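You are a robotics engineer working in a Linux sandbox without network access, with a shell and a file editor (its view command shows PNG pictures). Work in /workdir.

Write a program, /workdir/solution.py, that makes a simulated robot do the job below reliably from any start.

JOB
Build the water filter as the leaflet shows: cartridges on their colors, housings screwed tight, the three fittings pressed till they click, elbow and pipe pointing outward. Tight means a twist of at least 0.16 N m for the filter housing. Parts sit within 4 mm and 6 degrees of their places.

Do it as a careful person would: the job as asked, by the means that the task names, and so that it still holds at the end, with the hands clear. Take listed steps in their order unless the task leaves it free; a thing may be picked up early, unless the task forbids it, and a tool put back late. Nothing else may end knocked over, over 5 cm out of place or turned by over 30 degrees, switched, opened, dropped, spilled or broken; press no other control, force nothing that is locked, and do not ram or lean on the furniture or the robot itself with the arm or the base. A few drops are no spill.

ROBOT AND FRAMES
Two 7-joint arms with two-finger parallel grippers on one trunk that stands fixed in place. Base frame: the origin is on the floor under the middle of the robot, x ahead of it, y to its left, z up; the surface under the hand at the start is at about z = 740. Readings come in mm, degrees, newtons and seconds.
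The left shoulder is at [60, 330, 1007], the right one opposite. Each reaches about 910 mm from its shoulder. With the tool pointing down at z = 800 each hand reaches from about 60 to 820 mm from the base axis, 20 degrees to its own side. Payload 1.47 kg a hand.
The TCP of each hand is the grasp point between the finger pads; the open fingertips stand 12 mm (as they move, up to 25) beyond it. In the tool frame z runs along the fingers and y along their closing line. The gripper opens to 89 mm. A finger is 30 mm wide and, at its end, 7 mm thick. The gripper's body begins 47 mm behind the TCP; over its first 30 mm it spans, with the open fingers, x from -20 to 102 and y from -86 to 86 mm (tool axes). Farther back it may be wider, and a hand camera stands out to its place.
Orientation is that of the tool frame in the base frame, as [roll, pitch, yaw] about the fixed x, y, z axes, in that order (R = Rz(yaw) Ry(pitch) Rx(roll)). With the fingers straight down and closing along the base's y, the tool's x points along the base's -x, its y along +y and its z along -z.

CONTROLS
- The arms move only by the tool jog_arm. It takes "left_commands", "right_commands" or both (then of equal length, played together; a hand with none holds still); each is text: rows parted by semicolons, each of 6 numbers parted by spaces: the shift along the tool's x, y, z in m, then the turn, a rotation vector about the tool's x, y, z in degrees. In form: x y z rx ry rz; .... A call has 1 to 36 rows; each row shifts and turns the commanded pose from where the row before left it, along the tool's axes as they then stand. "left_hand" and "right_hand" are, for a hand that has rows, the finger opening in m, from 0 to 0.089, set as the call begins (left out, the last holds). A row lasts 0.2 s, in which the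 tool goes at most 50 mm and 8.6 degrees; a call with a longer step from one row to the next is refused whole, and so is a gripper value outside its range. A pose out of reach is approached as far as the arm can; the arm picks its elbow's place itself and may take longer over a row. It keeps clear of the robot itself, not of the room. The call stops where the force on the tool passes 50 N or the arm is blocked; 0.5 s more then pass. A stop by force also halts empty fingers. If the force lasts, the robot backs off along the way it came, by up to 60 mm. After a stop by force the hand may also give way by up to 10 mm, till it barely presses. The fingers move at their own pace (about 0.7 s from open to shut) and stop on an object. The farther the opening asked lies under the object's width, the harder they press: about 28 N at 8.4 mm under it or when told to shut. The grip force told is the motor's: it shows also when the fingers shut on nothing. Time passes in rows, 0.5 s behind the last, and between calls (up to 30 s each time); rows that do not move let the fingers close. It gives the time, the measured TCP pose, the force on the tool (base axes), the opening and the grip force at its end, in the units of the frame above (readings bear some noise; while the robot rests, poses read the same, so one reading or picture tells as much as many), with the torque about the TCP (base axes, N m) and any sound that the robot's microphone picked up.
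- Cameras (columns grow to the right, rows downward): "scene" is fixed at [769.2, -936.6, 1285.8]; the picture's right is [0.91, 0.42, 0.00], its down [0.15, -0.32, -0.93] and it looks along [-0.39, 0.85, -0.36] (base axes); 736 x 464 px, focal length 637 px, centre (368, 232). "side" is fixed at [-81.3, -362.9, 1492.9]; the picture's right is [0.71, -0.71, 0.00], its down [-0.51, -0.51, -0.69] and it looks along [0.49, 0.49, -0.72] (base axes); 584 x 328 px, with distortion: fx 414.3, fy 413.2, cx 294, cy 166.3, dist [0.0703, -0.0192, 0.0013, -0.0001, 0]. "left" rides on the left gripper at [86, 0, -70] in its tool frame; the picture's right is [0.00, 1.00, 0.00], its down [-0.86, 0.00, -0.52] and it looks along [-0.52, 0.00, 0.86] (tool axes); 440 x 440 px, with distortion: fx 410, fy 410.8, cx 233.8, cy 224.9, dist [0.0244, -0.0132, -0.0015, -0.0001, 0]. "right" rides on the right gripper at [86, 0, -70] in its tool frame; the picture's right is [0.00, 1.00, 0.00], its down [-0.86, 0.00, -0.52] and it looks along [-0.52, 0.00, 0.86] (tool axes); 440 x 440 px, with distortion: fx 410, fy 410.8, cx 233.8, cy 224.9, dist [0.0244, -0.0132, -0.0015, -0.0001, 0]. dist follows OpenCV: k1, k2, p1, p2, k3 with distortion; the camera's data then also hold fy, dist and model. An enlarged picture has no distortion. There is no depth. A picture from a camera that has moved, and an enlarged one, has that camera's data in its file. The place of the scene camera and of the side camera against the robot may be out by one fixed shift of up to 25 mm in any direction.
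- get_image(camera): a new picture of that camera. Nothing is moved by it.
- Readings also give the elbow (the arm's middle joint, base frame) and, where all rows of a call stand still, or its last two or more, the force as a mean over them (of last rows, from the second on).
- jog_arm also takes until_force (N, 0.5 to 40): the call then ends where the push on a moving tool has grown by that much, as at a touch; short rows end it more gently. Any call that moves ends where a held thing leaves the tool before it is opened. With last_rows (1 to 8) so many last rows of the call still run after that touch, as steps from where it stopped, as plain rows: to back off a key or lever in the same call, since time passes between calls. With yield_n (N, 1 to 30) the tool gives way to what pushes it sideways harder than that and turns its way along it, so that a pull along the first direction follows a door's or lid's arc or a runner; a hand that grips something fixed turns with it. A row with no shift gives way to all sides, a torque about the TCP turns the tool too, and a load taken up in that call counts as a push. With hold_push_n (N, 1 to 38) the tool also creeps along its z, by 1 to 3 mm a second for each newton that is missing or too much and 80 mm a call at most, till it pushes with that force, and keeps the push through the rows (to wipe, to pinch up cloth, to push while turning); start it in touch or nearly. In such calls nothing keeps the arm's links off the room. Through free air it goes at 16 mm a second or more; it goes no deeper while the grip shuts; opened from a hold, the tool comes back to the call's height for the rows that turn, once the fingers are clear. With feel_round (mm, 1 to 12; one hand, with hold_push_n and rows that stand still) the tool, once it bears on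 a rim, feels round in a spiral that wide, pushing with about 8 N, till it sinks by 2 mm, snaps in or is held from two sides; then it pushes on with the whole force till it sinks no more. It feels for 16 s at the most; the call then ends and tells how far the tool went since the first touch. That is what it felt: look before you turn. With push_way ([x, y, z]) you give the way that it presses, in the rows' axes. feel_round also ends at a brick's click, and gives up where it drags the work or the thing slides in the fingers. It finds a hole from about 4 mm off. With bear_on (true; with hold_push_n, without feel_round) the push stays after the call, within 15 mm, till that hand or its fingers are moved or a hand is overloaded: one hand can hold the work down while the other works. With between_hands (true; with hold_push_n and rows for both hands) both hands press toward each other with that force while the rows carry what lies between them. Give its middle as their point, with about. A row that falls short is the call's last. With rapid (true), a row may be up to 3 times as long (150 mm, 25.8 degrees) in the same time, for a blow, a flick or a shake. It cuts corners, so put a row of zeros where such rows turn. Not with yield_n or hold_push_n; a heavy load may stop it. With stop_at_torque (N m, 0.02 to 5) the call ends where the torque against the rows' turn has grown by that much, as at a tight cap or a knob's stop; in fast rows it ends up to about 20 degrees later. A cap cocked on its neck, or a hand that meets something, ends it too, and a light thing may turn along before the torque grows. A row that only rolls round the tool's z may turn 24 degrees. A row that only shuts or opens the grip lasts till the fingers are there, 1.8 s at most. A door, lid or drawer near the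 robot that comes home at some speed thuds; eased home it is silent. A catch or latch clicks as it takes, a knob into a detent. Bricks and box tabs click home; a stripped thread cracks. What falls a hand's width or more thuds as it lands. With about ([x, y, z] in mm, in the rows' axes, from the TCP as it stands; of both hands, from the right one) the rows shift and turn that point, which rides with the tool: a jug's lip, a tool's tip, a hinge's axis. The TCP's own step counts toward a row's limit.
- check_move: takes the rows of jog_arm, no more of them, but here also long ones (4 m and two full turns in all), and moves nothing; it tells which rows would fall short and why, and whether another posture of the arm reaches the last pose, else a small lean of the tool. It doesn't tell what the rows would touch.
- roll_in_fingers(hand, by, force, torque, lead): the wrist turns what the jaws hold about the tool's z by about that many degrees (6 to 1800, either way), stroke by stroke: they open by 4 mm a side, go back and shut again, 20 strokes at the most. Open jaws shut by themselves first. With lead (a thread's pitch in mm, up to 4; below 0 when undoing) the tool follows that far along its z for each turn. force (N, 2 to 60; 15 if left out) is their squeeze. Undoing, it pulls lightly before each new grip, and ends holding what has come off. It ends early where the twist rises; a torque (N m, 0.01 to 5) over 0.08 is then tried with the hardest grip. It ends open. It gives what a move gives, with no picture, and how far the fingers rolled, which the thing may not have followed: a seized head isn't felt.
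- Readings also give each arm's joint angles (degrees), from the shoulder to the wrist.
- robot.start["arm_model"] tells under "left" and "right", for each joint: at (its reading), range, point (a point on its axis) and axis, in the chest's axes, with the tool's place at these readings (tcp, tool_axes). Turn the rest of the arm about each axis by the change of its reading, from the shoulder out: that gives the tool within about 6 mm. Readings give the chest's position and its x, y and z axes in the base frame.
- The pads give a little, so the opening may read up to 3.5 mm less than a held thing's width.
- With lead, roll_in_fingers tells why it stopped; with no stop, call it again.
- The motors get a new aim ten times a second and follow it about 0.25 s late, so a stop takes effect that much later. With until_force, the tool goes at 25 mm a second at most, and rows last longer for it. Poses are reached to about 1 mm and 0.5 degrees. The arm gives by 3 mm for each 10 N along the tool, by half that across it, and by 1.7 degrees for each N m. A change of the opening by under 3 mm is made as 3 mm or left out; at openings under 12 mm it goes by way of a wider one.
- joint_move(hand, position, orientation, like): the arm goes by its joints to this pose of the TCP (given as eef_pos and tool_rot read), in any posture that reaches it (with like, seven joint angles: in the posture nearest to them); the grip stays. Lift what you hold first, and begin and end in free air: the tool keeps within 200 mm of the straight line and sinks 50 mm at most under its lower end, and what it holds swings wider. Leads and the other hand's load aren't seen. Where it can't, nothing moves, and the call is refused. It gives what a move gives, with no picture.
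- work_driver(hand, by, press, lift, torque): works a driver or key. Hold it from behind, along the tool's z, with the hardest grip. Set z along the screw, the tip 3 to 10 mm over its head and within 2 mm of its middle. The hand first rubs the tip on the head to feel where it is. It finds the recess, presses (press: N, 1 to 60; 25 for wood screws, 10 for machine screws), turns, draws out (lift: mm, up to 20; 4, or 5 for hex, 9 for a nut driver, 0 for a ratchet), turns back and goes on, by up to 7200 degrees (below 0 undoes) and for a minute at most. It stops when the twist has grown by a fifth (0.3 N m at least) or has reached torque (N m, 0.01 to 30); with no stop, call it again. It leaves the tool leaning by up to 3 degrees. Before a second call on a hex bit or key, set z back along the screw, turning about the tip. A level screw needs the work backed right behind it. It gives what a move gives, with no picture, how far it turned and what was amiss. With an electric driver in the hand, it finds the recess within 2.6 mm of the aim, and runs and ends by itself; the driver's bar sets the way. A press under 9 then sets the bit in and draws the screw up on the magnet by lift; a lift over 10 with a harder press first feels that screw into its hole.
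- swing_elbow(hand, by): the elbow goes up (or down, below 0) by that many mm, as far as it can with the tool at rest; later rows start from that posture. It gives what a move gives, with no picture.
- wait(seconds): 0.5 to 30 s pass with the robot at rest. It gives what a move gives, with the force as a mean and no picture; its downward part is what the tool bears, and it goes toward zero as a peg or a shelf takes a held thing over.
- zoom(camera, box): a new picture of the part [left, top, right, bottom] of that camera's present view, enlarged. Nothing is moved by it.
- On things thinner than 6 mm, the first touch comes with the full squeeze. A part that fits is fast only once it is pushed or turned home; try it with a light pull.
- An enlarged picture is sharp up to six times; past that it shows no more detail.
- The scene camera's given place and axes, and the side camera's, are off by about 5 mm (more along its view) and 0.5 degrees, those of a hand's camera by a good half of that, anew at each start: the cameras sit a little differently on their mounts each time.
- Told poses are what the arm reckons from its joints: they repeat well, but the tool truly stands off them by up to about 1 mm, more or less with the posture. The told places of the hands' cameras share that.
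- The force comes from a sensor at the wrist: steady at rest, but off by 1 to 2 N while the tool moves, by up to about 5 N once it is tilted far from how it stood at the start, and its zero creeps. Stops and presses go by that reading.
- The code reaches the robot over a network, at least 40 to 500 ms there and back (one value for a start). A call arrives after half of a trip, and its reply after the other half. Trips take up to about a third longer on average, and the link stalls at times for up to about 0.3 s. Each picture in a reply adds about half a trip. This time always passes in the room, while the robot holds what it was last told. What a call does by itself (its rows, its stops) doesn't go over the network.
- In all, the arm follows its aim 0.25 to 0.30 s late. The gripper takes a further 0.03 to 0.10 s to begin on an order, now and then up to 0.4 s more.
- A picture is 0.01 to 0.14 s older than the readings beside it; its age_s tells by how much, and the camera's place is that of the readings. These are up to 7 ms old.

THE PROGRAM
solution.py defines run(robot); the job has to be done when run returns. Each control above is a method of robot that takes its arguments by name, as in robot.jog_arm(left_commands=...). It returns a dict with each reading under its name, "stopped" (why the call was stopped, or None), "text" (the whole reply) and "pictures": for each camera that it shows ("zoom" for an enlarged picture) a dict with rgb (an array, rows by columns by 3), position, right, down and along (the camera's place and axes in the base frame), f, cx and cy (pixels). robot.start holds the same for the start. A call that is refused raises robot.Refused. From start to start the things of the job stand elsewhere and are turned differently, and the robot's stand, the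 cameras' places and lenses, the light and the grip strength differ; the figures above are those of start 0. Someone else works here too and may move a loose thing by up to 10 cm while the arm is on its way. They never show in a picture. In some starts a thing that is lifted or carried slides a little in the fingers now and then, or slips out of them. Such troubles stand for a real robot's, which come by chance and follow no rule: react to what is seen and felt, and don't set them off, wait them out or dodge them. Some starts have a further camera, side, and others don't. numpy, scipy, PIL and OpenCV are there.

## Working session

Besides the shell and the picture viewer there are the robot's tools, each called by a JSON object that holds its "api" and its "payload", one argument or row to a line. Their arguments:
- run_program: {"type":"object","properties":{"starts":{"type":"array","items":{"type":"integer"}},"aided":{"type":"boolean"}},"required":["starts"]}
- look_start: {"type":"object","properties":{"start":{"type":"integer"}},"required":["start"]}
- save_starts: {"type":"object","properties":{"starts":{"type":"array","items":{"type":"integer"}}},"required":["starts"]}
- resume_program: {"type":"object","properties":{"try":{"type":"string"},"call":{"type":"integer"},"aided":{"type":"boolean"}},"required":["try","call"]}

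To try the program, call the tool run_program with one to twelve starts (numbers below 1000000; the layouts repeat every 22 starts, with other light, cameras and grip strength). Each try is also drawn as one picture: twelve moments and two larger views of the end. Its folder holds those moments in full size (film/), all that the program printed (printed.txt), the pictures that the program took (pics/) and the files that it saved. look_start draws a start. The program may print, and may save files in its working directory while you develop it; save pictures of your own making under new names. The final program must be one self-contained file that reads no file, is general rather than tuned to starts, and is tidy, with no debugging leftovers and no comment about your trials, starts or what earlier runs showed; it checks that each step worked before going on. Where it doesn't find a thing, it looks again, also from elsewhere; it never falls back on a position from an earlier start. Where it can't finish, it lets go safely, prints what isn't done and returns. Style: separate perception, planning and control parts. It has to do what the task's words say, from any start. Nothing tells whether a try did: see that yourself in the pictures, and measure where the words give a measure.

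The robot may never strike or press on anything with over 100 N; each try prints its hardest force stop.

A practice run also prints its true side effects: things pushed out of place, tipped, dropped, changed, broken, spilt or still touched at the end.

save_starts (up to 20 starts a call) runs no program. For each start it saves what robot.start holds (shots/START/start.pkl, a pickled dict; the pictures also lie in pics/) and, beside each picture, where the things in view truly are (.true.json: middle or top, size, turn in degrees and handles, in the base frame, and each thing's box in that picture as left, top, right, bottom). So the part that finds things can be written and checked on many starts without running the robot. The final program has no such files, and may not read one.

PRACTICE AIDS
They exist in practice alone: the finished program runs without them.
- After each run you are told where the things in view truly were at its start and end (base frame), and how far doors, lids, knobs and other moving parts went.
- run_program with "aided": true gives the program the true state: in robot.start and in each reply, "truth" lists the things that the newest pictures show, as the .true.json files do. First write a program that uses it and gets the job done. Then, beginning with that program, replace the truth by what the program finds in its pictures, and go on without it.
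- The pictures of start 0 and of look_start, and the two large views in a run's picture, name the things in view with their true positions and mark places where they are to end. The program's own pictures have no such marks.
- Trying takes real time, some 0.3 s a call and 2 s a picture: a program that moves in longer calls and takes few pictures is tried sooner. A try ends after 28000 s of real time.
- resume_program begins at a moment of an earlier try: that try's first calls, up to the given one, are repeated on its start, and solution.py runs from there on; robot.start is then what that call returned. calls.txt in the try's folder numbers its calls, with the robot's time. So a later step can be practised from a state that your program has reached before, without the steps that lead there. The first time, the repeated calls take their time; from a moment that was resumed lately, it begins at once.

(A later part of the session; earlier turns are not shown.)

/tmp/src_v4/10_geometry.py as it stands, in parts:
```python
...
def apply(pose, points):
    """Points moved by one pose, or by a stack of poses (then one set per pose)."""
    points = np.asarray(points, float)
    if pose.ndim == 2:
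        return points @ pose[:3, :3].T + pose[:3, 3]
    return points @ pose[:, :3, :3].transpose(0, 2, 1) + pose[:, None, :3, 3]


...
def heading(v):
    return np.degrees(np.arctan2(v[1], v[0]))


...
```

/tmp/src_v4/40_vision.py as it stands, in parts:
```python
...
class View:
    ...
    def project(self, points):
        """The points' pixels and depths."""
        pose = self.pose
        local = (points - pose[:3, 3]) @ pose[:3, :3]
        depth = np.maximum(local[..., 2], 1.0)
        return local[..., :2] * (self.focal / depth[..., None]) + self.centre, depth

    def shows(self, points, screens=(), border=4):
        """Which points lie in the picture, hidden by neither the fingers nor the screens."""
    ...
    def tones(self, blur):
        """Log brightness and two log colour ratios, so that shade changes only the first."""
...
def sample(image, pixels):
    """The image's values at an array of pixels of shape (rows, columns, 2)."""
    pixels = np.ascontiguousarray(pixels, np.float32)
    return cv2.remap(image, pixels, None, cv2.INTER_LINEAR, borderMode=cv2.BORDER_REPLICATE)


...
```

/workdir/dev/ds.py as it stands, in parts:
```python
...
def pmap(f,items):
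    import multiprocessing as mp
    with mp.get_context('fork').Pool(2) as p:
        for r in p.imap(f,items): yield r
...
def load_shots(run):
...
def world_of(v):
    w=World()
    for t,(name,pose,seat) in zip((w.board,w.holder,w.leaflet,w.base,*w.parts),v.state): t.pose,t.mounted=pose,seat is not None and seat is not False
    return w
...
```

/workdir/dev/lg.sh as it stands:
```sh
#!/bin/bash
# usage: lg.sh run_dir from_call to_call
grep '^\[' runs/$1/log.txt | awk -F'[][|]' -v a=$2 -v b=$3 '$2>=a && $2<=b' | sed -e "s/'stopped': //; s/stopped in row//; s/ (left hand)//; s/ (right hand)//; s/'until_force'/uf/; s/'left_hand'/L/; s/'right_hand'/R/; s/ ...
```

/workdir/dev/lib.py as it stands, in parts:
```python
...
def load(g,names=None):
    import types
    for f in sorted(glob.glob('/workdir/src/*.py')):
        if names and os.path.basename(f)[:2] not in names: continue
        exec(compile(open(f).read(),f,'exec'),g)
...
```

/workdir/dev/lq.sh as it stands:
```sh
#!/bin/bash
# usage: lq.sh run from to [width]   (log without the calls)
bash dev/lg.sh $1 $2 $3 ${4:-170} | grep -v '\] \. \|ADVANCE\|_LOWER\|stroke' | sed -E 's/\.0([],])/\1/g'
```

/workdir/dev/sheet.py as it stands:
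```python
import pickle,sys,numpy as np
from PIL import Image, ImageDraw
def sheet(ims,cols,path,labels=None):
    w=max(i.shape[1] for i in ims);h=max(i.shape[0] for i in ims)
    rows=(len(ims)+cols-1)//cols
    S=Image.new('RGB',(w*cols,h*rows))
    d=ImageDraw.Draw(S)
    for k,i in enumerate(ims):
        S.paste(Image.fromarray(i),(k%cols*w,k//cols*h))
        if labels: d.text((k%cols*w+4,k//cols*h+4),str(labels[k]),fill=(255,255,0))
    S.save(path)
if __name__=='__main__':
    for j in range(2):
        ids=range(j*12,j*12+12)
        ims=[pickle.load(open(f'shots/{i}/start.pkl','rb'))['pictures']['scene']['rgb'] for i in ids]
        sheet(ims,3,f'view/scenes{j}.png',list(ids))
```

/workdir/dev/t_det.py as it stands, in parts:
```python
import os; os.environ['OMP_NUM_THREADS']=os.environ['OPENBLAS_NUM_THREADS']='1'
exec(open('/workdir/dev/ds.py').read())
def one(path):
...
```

View /workdir/view/a.png

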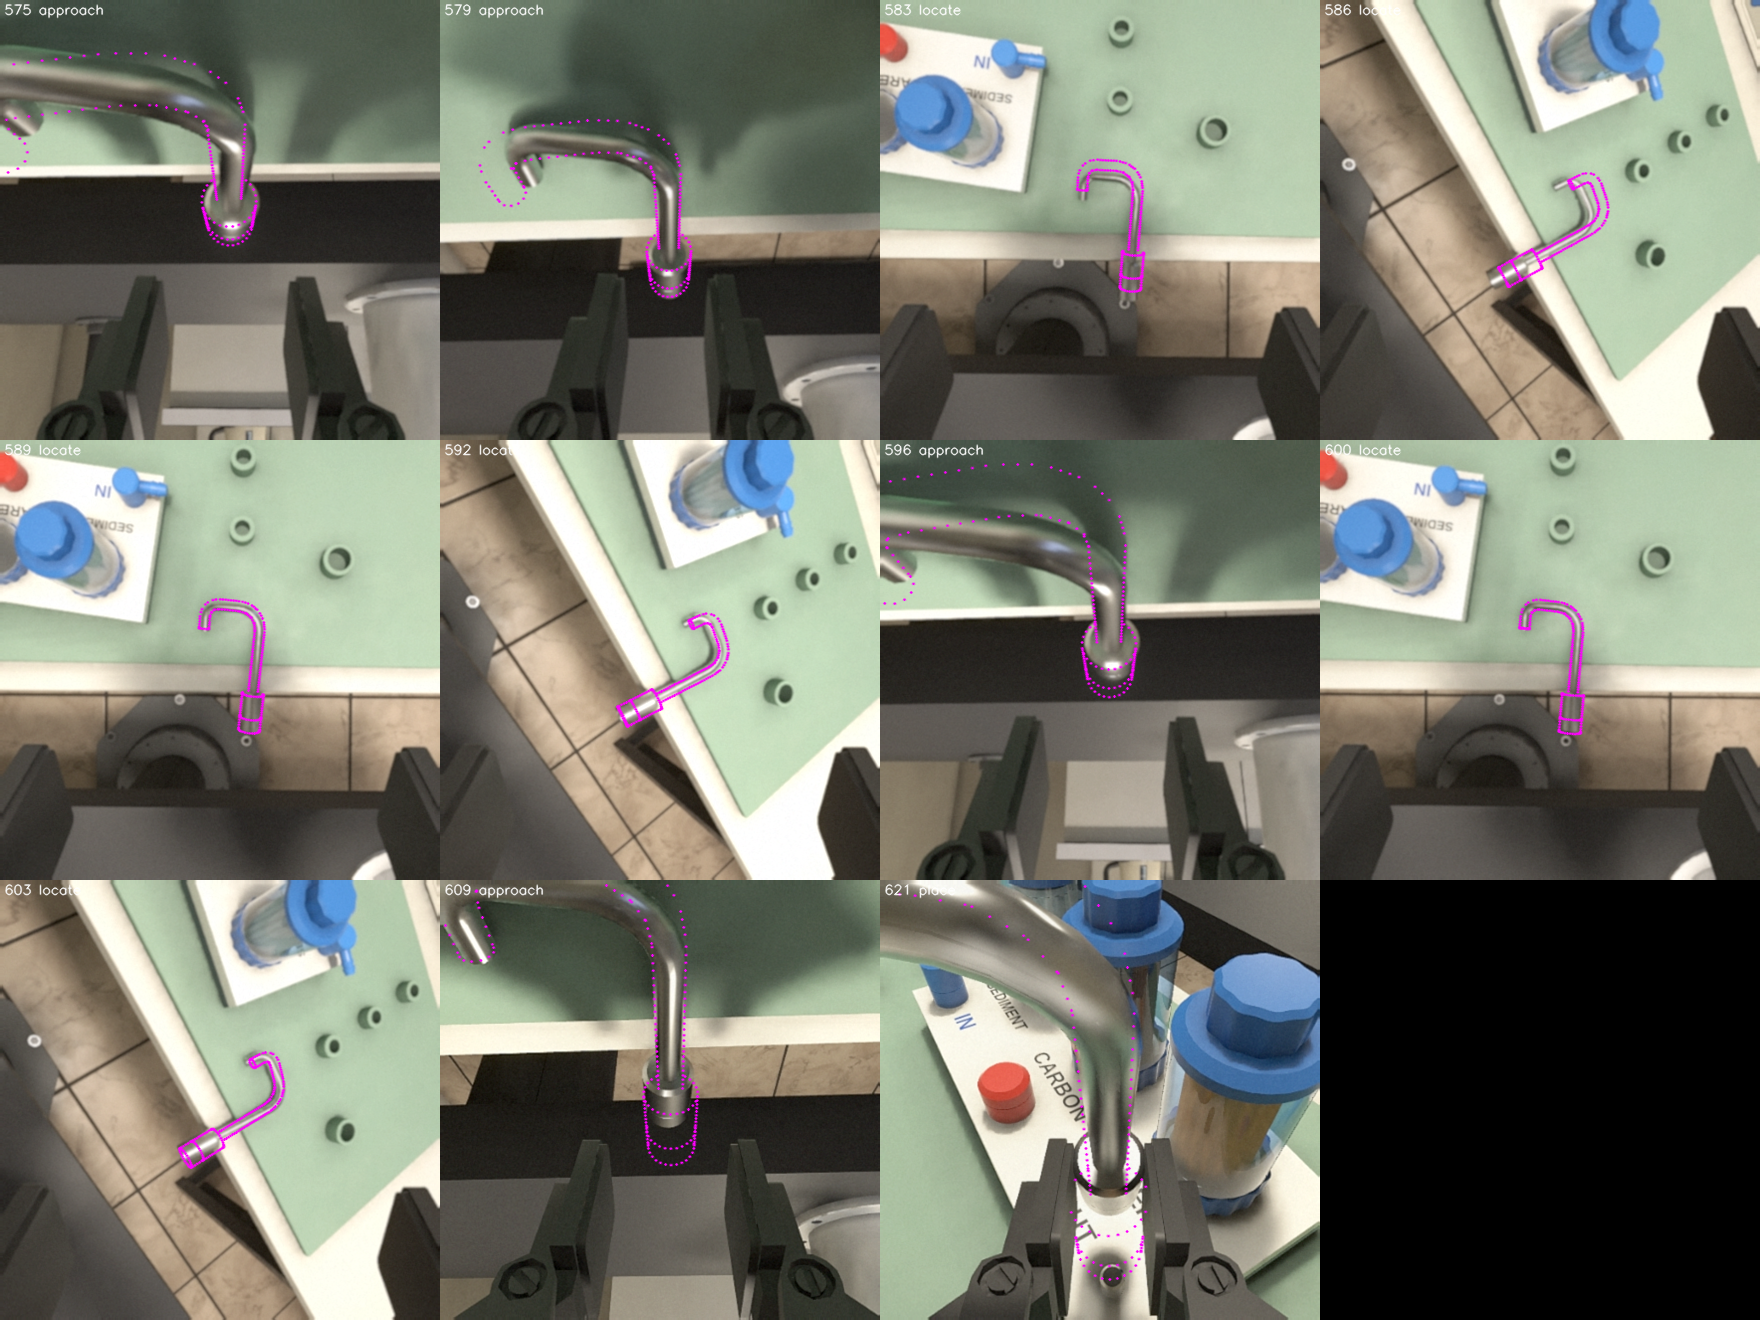

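```bash
cd /workdir; bash dev/lg.sh 018_start81 176 262 200 | grep -v "ADVANCE\|_LOWER" | cut -c1-200 | head -60; echo ......; bash dev/lq.sh 018_start81 448 495 200;  echo ......; bash dev/lq.sh 018_start81 598 680 200
```

```text
[177|302] mounted orange cartridge 0.59 [512.4 34.7 823.7] d[-0.4 0.2 -0.3] r[0.2 0.4 -0.2] head6.1 true[512.0, 34.0, 824.0] tilt0 yaw-163.0
[177|302] CARRY housing cost 5.9
[177|302] APPROACH left tilt90 w57 h88 play7.0 c0.0 at[711.5 185.5 788. ] z[0.0, -0.0, -1.0] q[13 51 0 71 0 58 11]
[180|310] . jog_ {L: 0.071} [711.7 185.5 847.8] F [-0.2 0. -0.3] M [-0.01, -0.02, 0.0] o 70.4 {}
[182|311] track housing 0.60 [676. 186.9 780.6] d[-2.5 0.9 0. ] r[-0. -0. -0.1] true[676.0, 187.0, 780.0] tilt90 yaw89.0
[183|312] . jog_ {} [708.5 186.3 838.5] F [-0.2 0.1 -0.1] M [0.0, -0.01, 0.0] o 70.4 {}
[185|316] . jog_ {uf: 5} [709.4 186.5 787.1] F [-0.3 0.1 -0.2] M [-0.01, -0.03, 0.0] o 70.4 {}
[186|318] . jog_ {L: 0.0} [709.5 186.4 787.1] F [-0.4 0. -0.2] M [0.0, -0.04, 0.01] o 0.0 {}
[187|320] . jog_ {L: 0.071} [709.5 186.4 787.1] F [-0.3 0.1 -0.3] M [-0.01, -0.03, 0.01] o 71.3 {}
[188|321] . jog_ {} [709.8 186.5 847.9] F [-0.1 0.2 -0.4] M [-0.02, 0.0, -0.01] o 71.3 {}
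[188|321] SETBACK the fingers didn't close on the housing as planned
[188|321] LOCATE housing
[190|325] . jog_ {L: 0.089} [643.3 205.4 1103.6] F [0.1 0.2 -0.2] M [-0.03, 0.01, -0.02] o 88.9 {}
[195|328] mounted housing 0.04 [687.1 8.8 845.2] d[0.2 0.1 -0.1] r[0.1 -0.2 -0. ] head171.6 true[595.0, 207.0, 781.0] tilt90 yaw-127.0
[195|328] detect housing 0.68 (array([596.4, 205.8, 780.5]), [1.0, -0.0, -0.0]) 2s
[195|328] CARRY housing cost 2.0
[195|328] APPROACH left tilt60 w57 h63 play7.0 c0.8 at[602.5 201.3 786.9] z[-0.4, 0.3, -0.87] q[18 54 -1 65 -9 90 -17]
[196|332] . jog_ {L: 0.071} [638.5 338.3 1065.7] F [-0.1 -0.1 -0.3] M [0.0, -0.03, 0.01] o 70.8 {}
[199|336] track housing 0.54 [594.7 206.9 780.6] d[-1.7 1.1 0. ] r[-0. -0. 1.1] true[595.0, 207.0, 781.0] tilt90 yaw-127.0
[200|336] . jog_ {} [620.9 188.1 830.2] F [0. -0.1 -0.6] M [0.04, 0.06, 0.01] o 70.8 {}
[202|341] . jog_ {uf: 5} [600.8 203. 786.7] F [-0.1 -0.1 -0.3] M [0.03, 0.01, -0.01] o 70.8 {}
[203|343] . jog_ {L: 0.0} [600.8 202.9 786.9] F [-0.4 0.1 -0.2] M [0.01, -0.01, -0.01] o 58.1 {}
[204|344] . jog_ {} [600.7 203.2 831.7] F [-0.5 0.2 -1.2] M [0.01, -0.03, -0.02] o 58.1 {}
[204|344] PLACE left tilt60 w57 h63 play7.0 c0.4 at[687.8 15.1 852.9] z[-0.13, -0.86, -0.5] q[7 56 7 68 60 70 -117]
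[205|346] . join {} [610. 153.1 850.2] F [-0.9 1.8 -1.2] M [-0.15, -0.05, 0.02] o 0.0 {'stopped: the held thing left the tool; the commanded pose is now the measured one'}
[206|347] SETBACK the housing slipped out of the fingers
[206|347] LOCATE housing
[208|352] . jog_ {L: 0.089} [586.8 189.9 1118.1] F [0. -0.1 -0.2] M [-0.01, -0.01, 0.01] o 88.9 {}
[213|356] mounted housing 0.05 [686.3 8.8 845.3] d[-0.5 0.1 0. ] r[-0.6 0. 0.1] head171.7 true[574.0, 164.0, 781.0] tilt90 yaw-126.0
[213|356] detect housing 0.67 (array([575. , 161.1, 780.9]), [1.0, -0.0, 0.02]) 2s
[213|356] CARRY housing >L cost 4.1
[213|356] APPROACH left tilt90 w57 h18 play7.0 c0.2 at[545. 183. 787.7] z[0.01, -0.01, -1.0] q[17 22 0 121 0 36 -20]
[214|362] . jog_ {L: 0.071} [572.6 323.7 1072.3] F [-0.2 0. -0.1] M [-0.01, -0.03, 0.02] o 70.8 {}
[217|365] track housing 0.56 [575. 163.6 781.4] d[0.1 2.5 0.5] r[-0.1 0.3 0. ] true[574.0, 164.0, 781.0] tilt90 yaw-126.0
[218|366] . jog_ {} [544.4 186. 838.4] F [-0.4 -0.1 -0.1] M [0.02, -0.06, 0.01] o 70.8 {}
[220|370] . jog_ {uf: 5} [544.7 185.2 787.9] F [-0.2 0. -0.2] M [0.0, -0.03, 0.01] o 70.8 {}
[221|372] . jog_ {L: 0.0} [544.7 185.3 788. ] F [-0.4 0.1 0. ] M [0.0, -0.04, 0.0] o 57.6 {}
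[222|374] . jog_ {} [544.9 185.3 832.8] F [-0.3 0.2 -1.1] M [-0.02, 0.0, 0.0] o 57.6 {}
[222|374] PLACE left tilt90 w57 h18 play7.0 c0.0 at[602.3 225.1 787.9] z[0.0, 0.0, -1.0] q[11 29 0 109 0 42 -19]
[225|378] . jog_ {uf: 4} [602.3 225.4 815.6] F [-0.2 0.1 -0.9] M [0.01, -0.01, 0.01] o 57.6 {}
[227|379] held housing 0.67 [634.2 206.7 808.5] in tool d[-0.2 0.1 -0.2] r[0. 0.1 -0.4] true[634.0, 207.0, 808.0] tilt91 yaw-120.0
[228|380] . jog_ {} [602.6 225.2 811. ] F [-0.1 -0.2 -0.7] M [0.05, 0.01, 0.01] o 57.6 {}
[230|384] . jog_ {uf: 6.0} [602.6 225. 788.2] F [-0.3 0.3 0.2] M [-0.01, -0.04, 0.01] o 57.6 {" 12: TOUCH on the row's line, as far along as the tool got"}
[231|385] lowered True missing 0.6
[232|386] . jog_ {L: 0.071} [602.8 225. 788.4] F [-0.2 0. -0.1] M [0.01, -0.03, -0.01] o 70.8 {}
[233|388] . jog_ {} [601.9 225.4 848.8] F [-0.4 -0.1 -0.3] M [0.01, -0.05, 0.0] o 70.8 {}
[233|388] CARRY housing cost 5.5
[233|388] APPROACH left tilt90 w57 h88 play7.0 c0.0 at[663. 190.1 787.9] z[0.0, 0.0, -1.0] q[13 41 0 89 0 50 -17]
[236|392] track housing 0.58 [632.4 203.8 780.5] d[-1.9 -2.7 0. ] r[-0. -0.1 -1.1] true[632.0, 203.0, 781.0] tilt90 yaw-121.0
[237|393] . jog_ {} [660.4 186.5 838.3] F [-0.2 0.3 -0.1] M [-0.03, -0.03, -0.01] o 70.8 {}
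[239|398] . jog_ {uf: 5} [660.1 187.1 787.7] F [-0.2 0.2 -0.2] M [-0.02, -0.02, 0.0] o 70.8 {}
[240|399] . jog_ {L: 0.0} [659.9 186.4 787.8] F [-0.5 0.4 -0.1] M [0.0, -0.03, 0.0] o 57.6 {}
[241|401] . jog_ {} [660.2 187. 831.9] F [-0.2 0.1 -1.1] M [-0.02, -0.03, -0.01] o 57.6 {}
[241|401] PLACE left tilt90 w57 h88 play7.0 c3.3 at[688. 16.1 878.3] z[-0.15, -0.99, -0.0] q[2 67 8 61 82 88 -128]
[246|410] . jog_ {uf: 4} [688. 15.9 980.4] F [-0.2 -0.2 -1. ] M [-0.03, 0.02, 0.02] o 57.6 {}
[248|411] held housing 0.73 [686.9 9. 948.6] in tool d[0.8 0. -0.2] r[-0. 0.6 -0.1] true[687.0, 9.0, 948.0] tilt0 yaw-159.0
[248|411] track base 0.00 [603.6 47.4 774.5] d[0. 0. 0.] r[0. 0. 0.] true[604.0, 47.0, 774.0] tilt0 yaw172.0
[249|412] . jog_ {} [688. 16.2 975.1] F [0. -0.2 -1. ] M [-0.03, 0.01, 0.0] o 57.6 {}
[251|421] . jog_ {uf: 6.0} [687.7 14.8 879.9] F [0. -0.3 -0.9] M [0.0, 0.01, 0.0] o 57.6 {}
[252|423] . jog_ {uf: 6.0} [688.2 15.4 878. ] F [0.5 -0.1 0.4] M [-0.02, 0.05, 0.03] o 57.6 {" 6: TOUCH on the row's line, as far along as the tool got"}
......
[449|852] mounted housing 0.73 [511.8 34.6 839.5] d[-0.9 0.7 0.5] r[0.7 1.6 -0.1] head-24.1 true[513, 34, 839] tilt0 yaw73.0
[449|852] CARRY knob >L cost 5.0
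[449|852] APPROACH left tilt90 w24 h12 play7.0 c2.2 at[402.3 -30.5 778.4] z[0, -0, -1] q[46 22 0 122 0 36 48]
[455|865] track knob 0.49 [404.5 -30.2 753.9] d[2. 0.3 0. ] r[0. 0. 2.4] true[404, -31, 752] tilt0 yaw51.0
[461|876] SETBACK the fingers didn't close on the knob as planned
[461|876] LOCATE knob
[468|882] mounted knob 0.02 [607.8 94.2 797. ] d[-0. -0.3 -0. ] r[0.1 -0.1 -0. ] head171.8 true[404, -30, 752] tilt0 yaw51.0
[468|882] detect knob 0.75 (array([406.3, -30.6, 750.5]), [0.04, 0.01, 1]) 1s
[468|882] CARRY knob cost 3.0
[468|882] APPROACH left tilt15 w28 h41 play7.0 c0.3 at[401.2 -30.7 779.4] z[0.3, -0.01, -0.95] q[52 19 -4 132 -33 21 -105]
[472|890] track knob 0.69 [405.3 -30.1 750.8] d[-0.9 0.8 0.3] r[-0.7 1.4 4.7] true[404, -30, 752] tilt0 yaw51.0
[477|898] PLACE left tilt15 w28 h41 play7.0 c0.0 at[609.3 98.1 826.1] z[-0.1, -0.24, -0.97] q[17 34 1 94 17 55 74]
[484|910] held knob 0.80 [607.1 94.2 838.4] in tool d[-1. 0.3 -0.3] r[-0.2 -0.1 -0.1] true[608, 96, 839] tilt1 yaw-65.0
[484|910] track base 0.68 [603.5 47.2 774.5] d[2.3 -0.9 0. ] r[0. -0. -0.2] true[604, 47, 774] tilt0 yaw172.0
[488|918] lowered False missing 10.1
[491|921] held knob 0.82 [610.1 94.7 838.1] in tool d[0.1 0. -0.1] r[-0.1 0.3 0.1] true[611, 96, 839] tilt1 yaw-66.0
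[491|921] track base 0.70 [603.5 47.1 774.5] d[0.1 -0.1 0. ] r[-0. 0. -0.1] true[604, 47, 774] tilt0 yaw172.0
......
[602|1092] mounted elbow 0.62 [736.2 75.6 801. ] d[0.6 0.2 -0.2] r[-0.1 0.1 0.6] head-8.0 true[736, 75, 801] tilt0 yaw172.0
[602|1092] SHOVE pipe [43.3 25. 0. ]
[602|1092] APPROACH right tilt104 w0 h140 play7.0 c2.4 at[335.5 -337.7 767.3] z[0, 0, -1] q[-2 -10 0 168 0 21 58]
[607|1099] track pipe 0.49 [405.1 -295.9 748.1] d[-1.5 0.7 -0.7] r[-5.6 2.6 3.9] true[409, -298, 757] tilt112 yaw-65.0
[607|1099] SETBACK the pipe lies otherwise than planned for
[607|1099] SHOVE pipe [43.3 25. 0. ]
[607|1099] APPROACH right tilt99 w0 h143 play7.0 c2.0 at[334. -337. 767.3] z[0, -0, -1] q[-1 -10 0 169 0 21 59]
[610|1102] track pipe 0.50 [404.9 -296.3 747.9] d[-0.2 -0.4 -0.3] r[-0.1 3.2 -0.1] true[409, -298, 757] tilt112 yaw-65.0
[618|1119] LOCATE pipe
[625|1126] mounted pipe 0.00 [472.7 114.4 850. ] d[0. 0. 0.] r[0. 0. 0.] head171.5 true[409, -298, 757] tilt112 yaw-65.0
[625|1126] detect pipe 0.74 (array([406.2, -294.5, 759.4]), [0.2, 0.9, -0.38]) 7s
[625|1126] CARRY pipe ~ cost 5.8
[625|1126] APPROACH right tilt70 w10 h67 play7.0 c4.0 at[388.8 -277.4 770.6] z[0.58, 0.34, -0.74] q[-26 -3 30 165 138 28 20]
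[626|1138] REFUSED joint_move was refused: it found no way there; nothing moved
[627|1140] REFUSED joint_move was refused: it found no way there; nothing moved
[628|1143] REFUSED joint_move was refused: it found no way there; nothing moved
[629|1144] REFUSED joint_move was refused: it found no way there; nothing moved
[632|1147] track pipe 0.64 [410. -295.3 756.9] d[3.9 -0.8 -2.5] r[0. -2.1 -0.9] true[409, -298, 757] tilt112 yaw-65.0
[637|1155] PLACE right tilt70 w10 h67 play7.0 c0.0 at[481.9 121.8 851.5] z[0.76, -0.55, -0.34] q[71 52 -4 79 -63 85 131]
[644|1167] held pipe 0.75 [508.4 131.7 892.3] in tool d[0.4 0.1 0.2] r[-0.6 0.5 0.8] true[509, 133, 895] tilt2 yaw65.0
[644|1167] track base 0.69 [600.9 49. 774.5] d[-2.5 1.4 -0. ] r[-0. -0. 0.1] true[604, 47, 774] tilt0 yaw172.0
[648|1176] lowered False missing 9.7
[651|1178] held pipe 0.75 [503.4 134.2 891.1] in tool d[0.2 0. 0.1] r[-0.5 0.2 0.4] true[504, 135, 894] tilt2 yaw65.0
[651|1178] track base 0.69 [600.6 48.9 774.5] d[-0.3 -0.1 -0. ] r[-0. 0. -0.] true[604, 47, 774] tilt0 yaw172.0
[657|1196] lowered True missing -1.4
[661|1200] mounted pipe 0.58 [505.5 132.5 850.1] d[2. -1.6 0.2] r[0.2 0.3 -1.7] head63.5 true[508, 132, 851] tilt0 yaw63.0
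[661|1200] ALIGN pipe
[661|1200] APPROACH right tilt0 w10 h119 play7.0 c0.0 at[495.2 110.6 904. ] z[-0, 0, -1] q[45 32 0 83 0 65 -18]
[666|1209] mounted pipe 0.70 [506.7 131.3 850.2] d[1.2 -1.2 0. ] r[-0.5 -0. -0. ] head63.4 true[508, 132, 851] tilt0 yaw63.0
[675|1223] mounted pipe 0.67 [472.8 113.2 850.3] d[1.3 0.5 0.1] r[-0.1 0.2 0.5] head171.6 true[471, 114, 851] tilt0 yaw171.0
[675|1223] PRESS pipe
[675|1223] APPROACH left tilt40 w10 h69 play5.0 c0.4 at[500.5 112.7 854.8] z[-0.51, -0.39, -0.77] q[13 31 -1 96 30 82 -143]
[680|1233] mounted pipe 0.65 [471.6 112.3 850.4] d[-1.2 -0.9 0.1] r[-0.9 0.7 -1. ] head170.6 true[471, 114, 851] tilt0 yaw171.0
```

```bash
cd /workdir; bash dev/lg.sh 018_start79 128 148 170 | grep -v "ADVANCE"; echo ....; bash dev/lg.sh 018_start79 478 505 170 | grep -v "ADVANCE"; echo ....; bash dev/lq.sh 018_start79 545 630 170
```

```text
[129|252] . jog_ {uf: 5} [673.4 133.6 781.8] F [0.2 0.1 0. ] M [0.0, 0.02, 0.01] o 54.0 {}
[130|254] . jog_ {L: 0.0} [673.5 133.7 781.8] F [0.2 -0.1 0.1] M [0.01, 0.01, 0.01] o 39.5 {}
[131|256] . jog_ {} [673.4 133.6 826.7] F [0.1 -0.2 -0.5] M [0.02, 0.02, 0.03] o 39.5 {}
[131|256] PLACE left tilt52 w40 h61 play7.0 c0.0 at[657. -103.9 845.3] z[0.19, -0.76, -0.62] q[17 46 18 86 65 27 -104]
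[136|266] . jog_ {uf: 4} [656.6 -104.4 926.3] F [-1. -0.1 0. ] M [0.05, -0.08, 0.11] o 39.5 {}
[138|267] held white cartridge 0.76 [659.5 -115.6 903.3] in tool d[-0.1 -0. 2.2] r[0.1 0.6 -0.1] true[660.0, -115.0, 903.0] tilt1 yaw-21.0
[138|267] track base 0.00 [581.9 -64.8 774.5] d[0. 0. 0.] r[0. 0. 0.] true[582.0, -64.0, 774.0] tilt0 yaw164.0
[138|267] _LOWER 
[139|268] . jog_ {} [656.5 -103.3 921.4] F [-1.2 -0.2 0.2] M [0.09, -0.09, 0.14] o 39.5 {}
[141|278] . jog_ {uf: 6.0} [657.4 -102.9 847.6] F [-2.3 1. 5.7] M [0.01, 0.04, 0.09] o 39.5 {}
[142|279] . jog_ {uf: 6.0} [657.4 -102.8 847.5] F [-2.1 0.9 8.6] M [0.0, 0.13, 0.09] o 39.5 {}
[142|279] lowered False missing 0.4
[143|281] . jog_ {} [655.9 -103. 920.5] F [-1.1 -0.1 -0.1] M [0.03, -0.1, 0.13] o 39.5 {}
[145|282] held white cartridge 0.77 [659.1 -113.8 897.1] in tool d[-0.2 -0.2 0.2] r[0.3 0.1 -0.3] true[660.0, -113.0, 897.0] tilt1 yaw-21.0
[145|282] track base 0.00 [581.9 -64.8 774.5] d[0. 0. 0.] r[0. 0. 0.] true[582.0, -64.0, 774.0] tilt0 yaw164.0
[145|282] _LOWER 
[146|284] . jog_ {} [656.4 -102.4 915.7] F [-1. -0.2 0.1] M [0.07, -0.09, 0.11] o 39.5 {}
[148|294] . jog_ {uf: 6.0} [657.3 -102.9 847.5] F [-1.2 -0.3 1. ] M [0.03, -0.09, 0.14] o 39.5 {" 36: TOUCH on the row's line, as far along as the tool got"}
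....
[480|996] . jog_ {uf: 5} [593.9 -19.8 833.7] F [0.5 -0.7 1.2] M [0.08, 0.09, 0.0] o 0.0 {" 15: TOUCH on the row's line, as far along as the tool got"}
[481|997] . jog_ {} [594. -19.8 833.6] F [-0.6 -1.1 4. ] M [0.01, 0.13, 0.0] o 0.0 {}
[482|999] . jog_ {} [594.1 -19.8 833.5] F [-2.3 -2.3 7. ] M [0.0, 0.16, 0.0] o 0.0 {}
[483|1000] . jog_ {} [594.1 -19.8 833.5] F [-3.8 -3.2 10.3] M [-0.04, 0.23, 0.0] o 0.0 {}
[484|1002] . jog_ {} [594. -19.9 833.4] F [-2.7 -2.8 12.1] M [-0.04, 0.2, 0.0] o 0.0 {}
[485|1003] . jog_ {} [594. -19.8 833.4] F [-4.4 -3.7 15.2] M [-0.08, 0.22, 0.0] o 0.0 {}
[486|1004] . jog_ {} [594. -19.9 833.3] F [-4.3 -3.1 17.4] M [-0.1, 0.26, 0.0] o 0.0 {}
[487|1006] . jog_ {} [593.9 -20. 833.3] F [-3.1 -2.9 19. ] M [-0.08, 0.23, 0.01] o 0.0 {}
[488|1007] . jog_ {} [593.9 -20.1 833.2] F [-3.7 -3. 22.7] M [-0.07, 0.26, 0.01] o 0.0 {}
[489|1008] . jog_ {} [594. -20.1 833.3] F [-3.7 -3.7 25. ] M [-0.11, 0.25, 0.01] o 0.0 {}
[490|1010] . jog_ {} [593.1 -20.3 832.6] F [-4.3 -3.3 26.4] M [-0.16, 0.26, 0.01] o 0.0 {'heard': 'snap'}
[491|1012] . jog_ {} [593.1 -20.3 832.7] F [4.9 2.1 10.5] M [0.02, 0.01, 0.0] o 0.0 {}
[492|1012] . jog_ {R: 0.0} [593. -20.4 832.7] F [4.5 1.8 10.5] M [0.05, 0.01, -0.02] o 0.0 {}
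[493|1014] . jog_ {} [586.9 -23.2 882.8] F [0.6 -0.6 0.2] M [0.07, 0.1, -0.01] o 0.0 {}
[495|1016] mounted knob 0.74 [594.2 -19.5 796.5] d[-0.2 0.2 -0.2] r[-0.1 0.2 -3.6] head85.0 true[595.0, -19.0, 796.0] tilt0 yaw-163.0
[495|1016] CARRY elbow ~ cost 4.7
[495|1016] APPROACH left tilt70 w47 h30 play7.0 c2.2 at[622.6 185.7 780.6] z[-0.3, 0.17, -0.94] q[16 50 0 71 -4 78 -11]
[498|1025] . jog_ {L: 0.061} [289.5 440.3 1121.6] F [-0.1 0.5 0.5] M [-0.08, -0.04, -0.01] o 61.2 {}
[501|1030] track elbow 0.71 [611.2 191.5 761.4] d[-0.3 -0.8 -0. ] r[-0. -0. 1.6] true[611.0, 193.0, 762.0] tilt90 yaw63.0
[502|1032] . jog_ {} [637.5 177. 827. ] F [0.5 0.4 0.2] M [-0.06, 0.05, 0.03] o 61.2 {}
[504|1036] . jog_ {uf: 5} [622.7 184.9 780.1] F [0.1 0.5 0.4] M [-0.07, -0.02, 0.02] o 61.2 {}
[505|1038] . jog_ {L: 0.0} [622.8 184.9 780.4] F [0.4 0.4 0.3] M [-0.05, 0.04, 0.03] o 46.7 {}
....
[547|1112] mounted elbow 0.69 [694.3 -56.4 801.4] d[0.2 -0.5 -0.2] r[0.2 -0.2 -0.1] head-151.3 true[695, -55, 802] tilt0 yaw29.0
[556|1127] mounted elbow 0.65 [704.4 -62.8 801.4] d[0.4 -0.6 0.1] r[0.2 -0.3 -0.3] head-93.0 true[705, -61, 802] tilt0 yaw88.0
[556|1127] ALIGN elbow
[556|1127] APPROACH left tilt30 w24 h37 play7.0 c1.4 at[705.2 -43.8 821. ] z[-0.02, -0.5, -0.87] q[20 61 5 54 28 58 -84]
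[562|1139] mounted elbow 0.79 [703.9 -61.9 801.1] d[-0.4 0.9 -0.3] r[-0.2 -0.2 0.6] head-92.5 true[705, -61, 802] tilt0 yaw88.0
[571|1155] mounted elbow 0.78 [711.5 -59.7 800.9] d[0.3 0.1 -0.2] r[0.1 0. 0.3] head-54.0 true[712, -59, 802] tilt0 yaw127.0
[571|1155] ALIGN elbow
[571|1155] APPROACH left tilt30 w24 h48 play7.0 c0.0 at[703.6 -43.1 831.5] z[0.06, -0.5, -0.87] q[21 54 6 65 28 49 -77]
[574|1160] mounted elbow 0.78 [711.3 -59.9 800.7] d[-0.2 -0.3 -0.2] r[0.1 -0.1 0.1] head-53.9 true[712, -59, 802] tilt0 yaw127.0
[583|1174] mounted elbow 0.77 [715.4 -54.9 800.4] d[0.5 0.6 -0.3] r[-0. 0.2 -0.1] head-25.0 true[716, -55, 802] tilt0 yaw155.0
[583|1174] ALIGN elbow
[583|1174] APPROACH right tilt0 w47 h35 play7.0 c2.3 at[716.2 -52.3 818.5] z[0, 0.01, -1] q[23 63 0 44 0 73 -57]
[589|1186] mounted elbow 0.72 [715.9 -56.2 801. ] d[0.5 -1.3 0.5] r[-0. 0.1 0.5] head-24.5 true[716, -55, 802] tilt0 yaw155.0
[598|1200] mounted elbow 0.73 [716.4 -55. 801. ] d[-0.1 -0.5 0.1] r[-0. -0. -0.8] head-16.0 true[717, -54, 802] tilt0 yaw164.0
[598|1200] PRESS elbow
[598|1200] APPROACH right tilt0 w0 h58 play5.0 c0.4 at[705.3 -52.1 842.3] z[0, 0.01, -1] q[23 58 0 50 0 72 -36]
[602|1205] mounted elbow 0.68 [716.3 -54.8 801.1] d[-0.2 0.1 0. ] r[-0.2 -0. 0.2] head-15.8 true[717, -54, 802] tilt0 yaw164.0
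[624|1237] mounted elbow 0.68 [716.1 -53.9 800.7] d[-0.1 0.9 -0.3] r[-0.2 0. -0. ] head-15.9 true[717, -53, 801] tilt0 yaw164.0
[624|1237] CARRY pipe ~ cost 4.1
[624|1237] APPROACH right tilt70 w10 h67 play7.0 c1.9 at[498.5 -237.7 782.7] z[0.32, -0.25, -0.91] q[13 12 1 140 -58 23 -75]
[630|1248] track pipe 0.68 [486.5 -261.2 761. ] d[0.4 -2.6 0. ] r[0. -0. 1.4] true[485, -261, 761] tilt94 yaw-126.0
```

```bash
cd /workdir; cat > /tmp/v2.py <<'E'
exec(open('/workdir/dev/ds.py').read())
import os
def one(run):
    vs=load_shots(run); w=world_of(vs[12]); B=w.board.pose; out=[]
    for v in vs[:8]:
        res=[]
        for x0 in range(-400,401,50):
            ys=np.arange(-170,-230,-.5); xs=np.arange(x0-10,x0+11,2.)
            P=apply(B,np.stack([*np.meshgrid(xs,ys),np.full((len(ys),len(xs)),-12.)],-1).reshape(-1,3))
            if not v.shows(P).all(): continue
            g=sample(v.tones(1.0)[...,0],v.project(P)[0].reshape(len(ys),len(xs),2)).mean(1)
            d=g[:-4]-g[4:]; k=d.argmax()
            if d[k]>.15: res.append((x0,ys[k+2]))
        out+=res
    out=np.array(out); 
    l,r=out[out[:,0]<0,1],out[out[:,0]>0,1]
    return f"{run} n{len(out)} right {np.median(r):.1f} left {np.median(l):.1f} iqr {np.subtract(*np.percentile(out[:,1],[75,25])):.1f} board {B[:2,3]} {heading(B[:3,0]):.1f}"
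for l in pmap(one,[os.path.basename(r) for r in sorted(glob.glob('/workdir/runs/01[568]*'))]): print(l)
E
python3 /tmp/v2.py; python3 - <<'E'
import json,glob
seen=set()
for s in range(40):
    for f in glob.glob(f'/workdir/shots/{s}/pics/*.true.json'):
        for t in json.load(open(f))['things']:
            if t['name'] in('green kit board','water filter leaflet'): continue
            z=t['foot_top_z'][0] if 'foot_top_z' in t else None
            key=(s,t['name'],tuple(t['centre']))
            ok=t.get('tilt') in (0,90) or ('pipe' in t['name'] and t.get('tilt') in (93,94)) 
            if not ok and key not in seen: seen.add(key); print(s,s%22,t['name'],t['centre'],t.get('tilt'),t.get('foot_top_z'))
E
```

```text
015_start3 n34 right -193.0 left -194.5 iqr 1.5 board [576.5  53.4] -90.1
015_start4 n30 right -197.5 left -200.0 iqr 2.4 board [581.3 126.4] -90.4
015_start5 n33 right -210.5 left -205.5 iqr 5.0 board [521.9  47. ] -89.7
015_start6 n32 right -214.0 left -221.5 iqr 9.1 board [530.2  -2.6] -91.3
016_start66 n22 right -195.0 left -199.0 iqr 3.8 board [431.8 129.9] -90.3
016_start67 n24 right -192.0 left -201.0 iqr 7.1 board [429.9  67.1] -91.4
016_start68 n24 right -200.0 left -200.0 iqr 0.6 board [485.5   6.5] -89.9
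016_start73 n26 right -193.2 left -193.5 iqr 0.5 board [478.8  59. ] -90.0
016_start74 n33 right -218.8 left -214.5 iqr 4.0 board [530.9 160.4] -89.7
016_start75 n30 right -194.5 left -197.0 iqr 2.5 board [581.6 -22.9] -89.9
018_start76 n24 right -194.5 left -197.0 iqr 2.1 board [481.8  47. ] -90.6
018_start77 n32 right -209.0 left -217.5 iqr 11.6 board [530.1 -24.3] -91.4
018_start78 n23 right -199.0 left -195.8 iqr 3.2 board [431.5 -24.8] -89.7
018_start79 n32 right -190.0 left -195.0 iqr 4.1 board [577.    8.5] -90.7
018_start80 n24 right -182.8 left -183.0 iqr 0.6 board [469.1  50.4] -90.0
018_start81 n32 right -199.5 left -198.5 iqr 2.6 board [582.7   6.9] -90.5
0 0 outlet pipe [597.0, 30.0, 760.0] 102 [728.0, 793.0]
8 8 outlet pipe [379.0, -116.0, 755.0] 87 [740.0, 770.0]
9 9 red flow knob [399.0, -128.0, 757.0] 31 [737.0, 777.0]
10 10 outlet pipe [313.0, -150.0, 753.0] 78 [725.0, 782.0]
15 15 outlet pipe [410.0, -298.0, 757.0] 112 [715.0, 798.0]
18 18 outlet pipe [370.0, 34.0, 754.0] 86 [737.0, 770.0]
19 19 outlet pipe [275.0, -207.0, 754.0] 80 [728.0, 780.0]
22 0 outlet pipe [597.0, 30.0, 760.0] 102 [728.0, 793.0]
30 8 outlet pipe [379.0, -115.0, 755.0] 87 [740.0, 770.0]
31 9 red flow knob [399.0, -128.0, 757.0] 31 [737.0, 777.0]
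32 10 outlet pipe [313.0, -150.0, 753.0] 78 [725.0, 782.0]
37 15 outlet pipe [410.0, -298.0, 757.0] 112 [715.0, 798.0]
```

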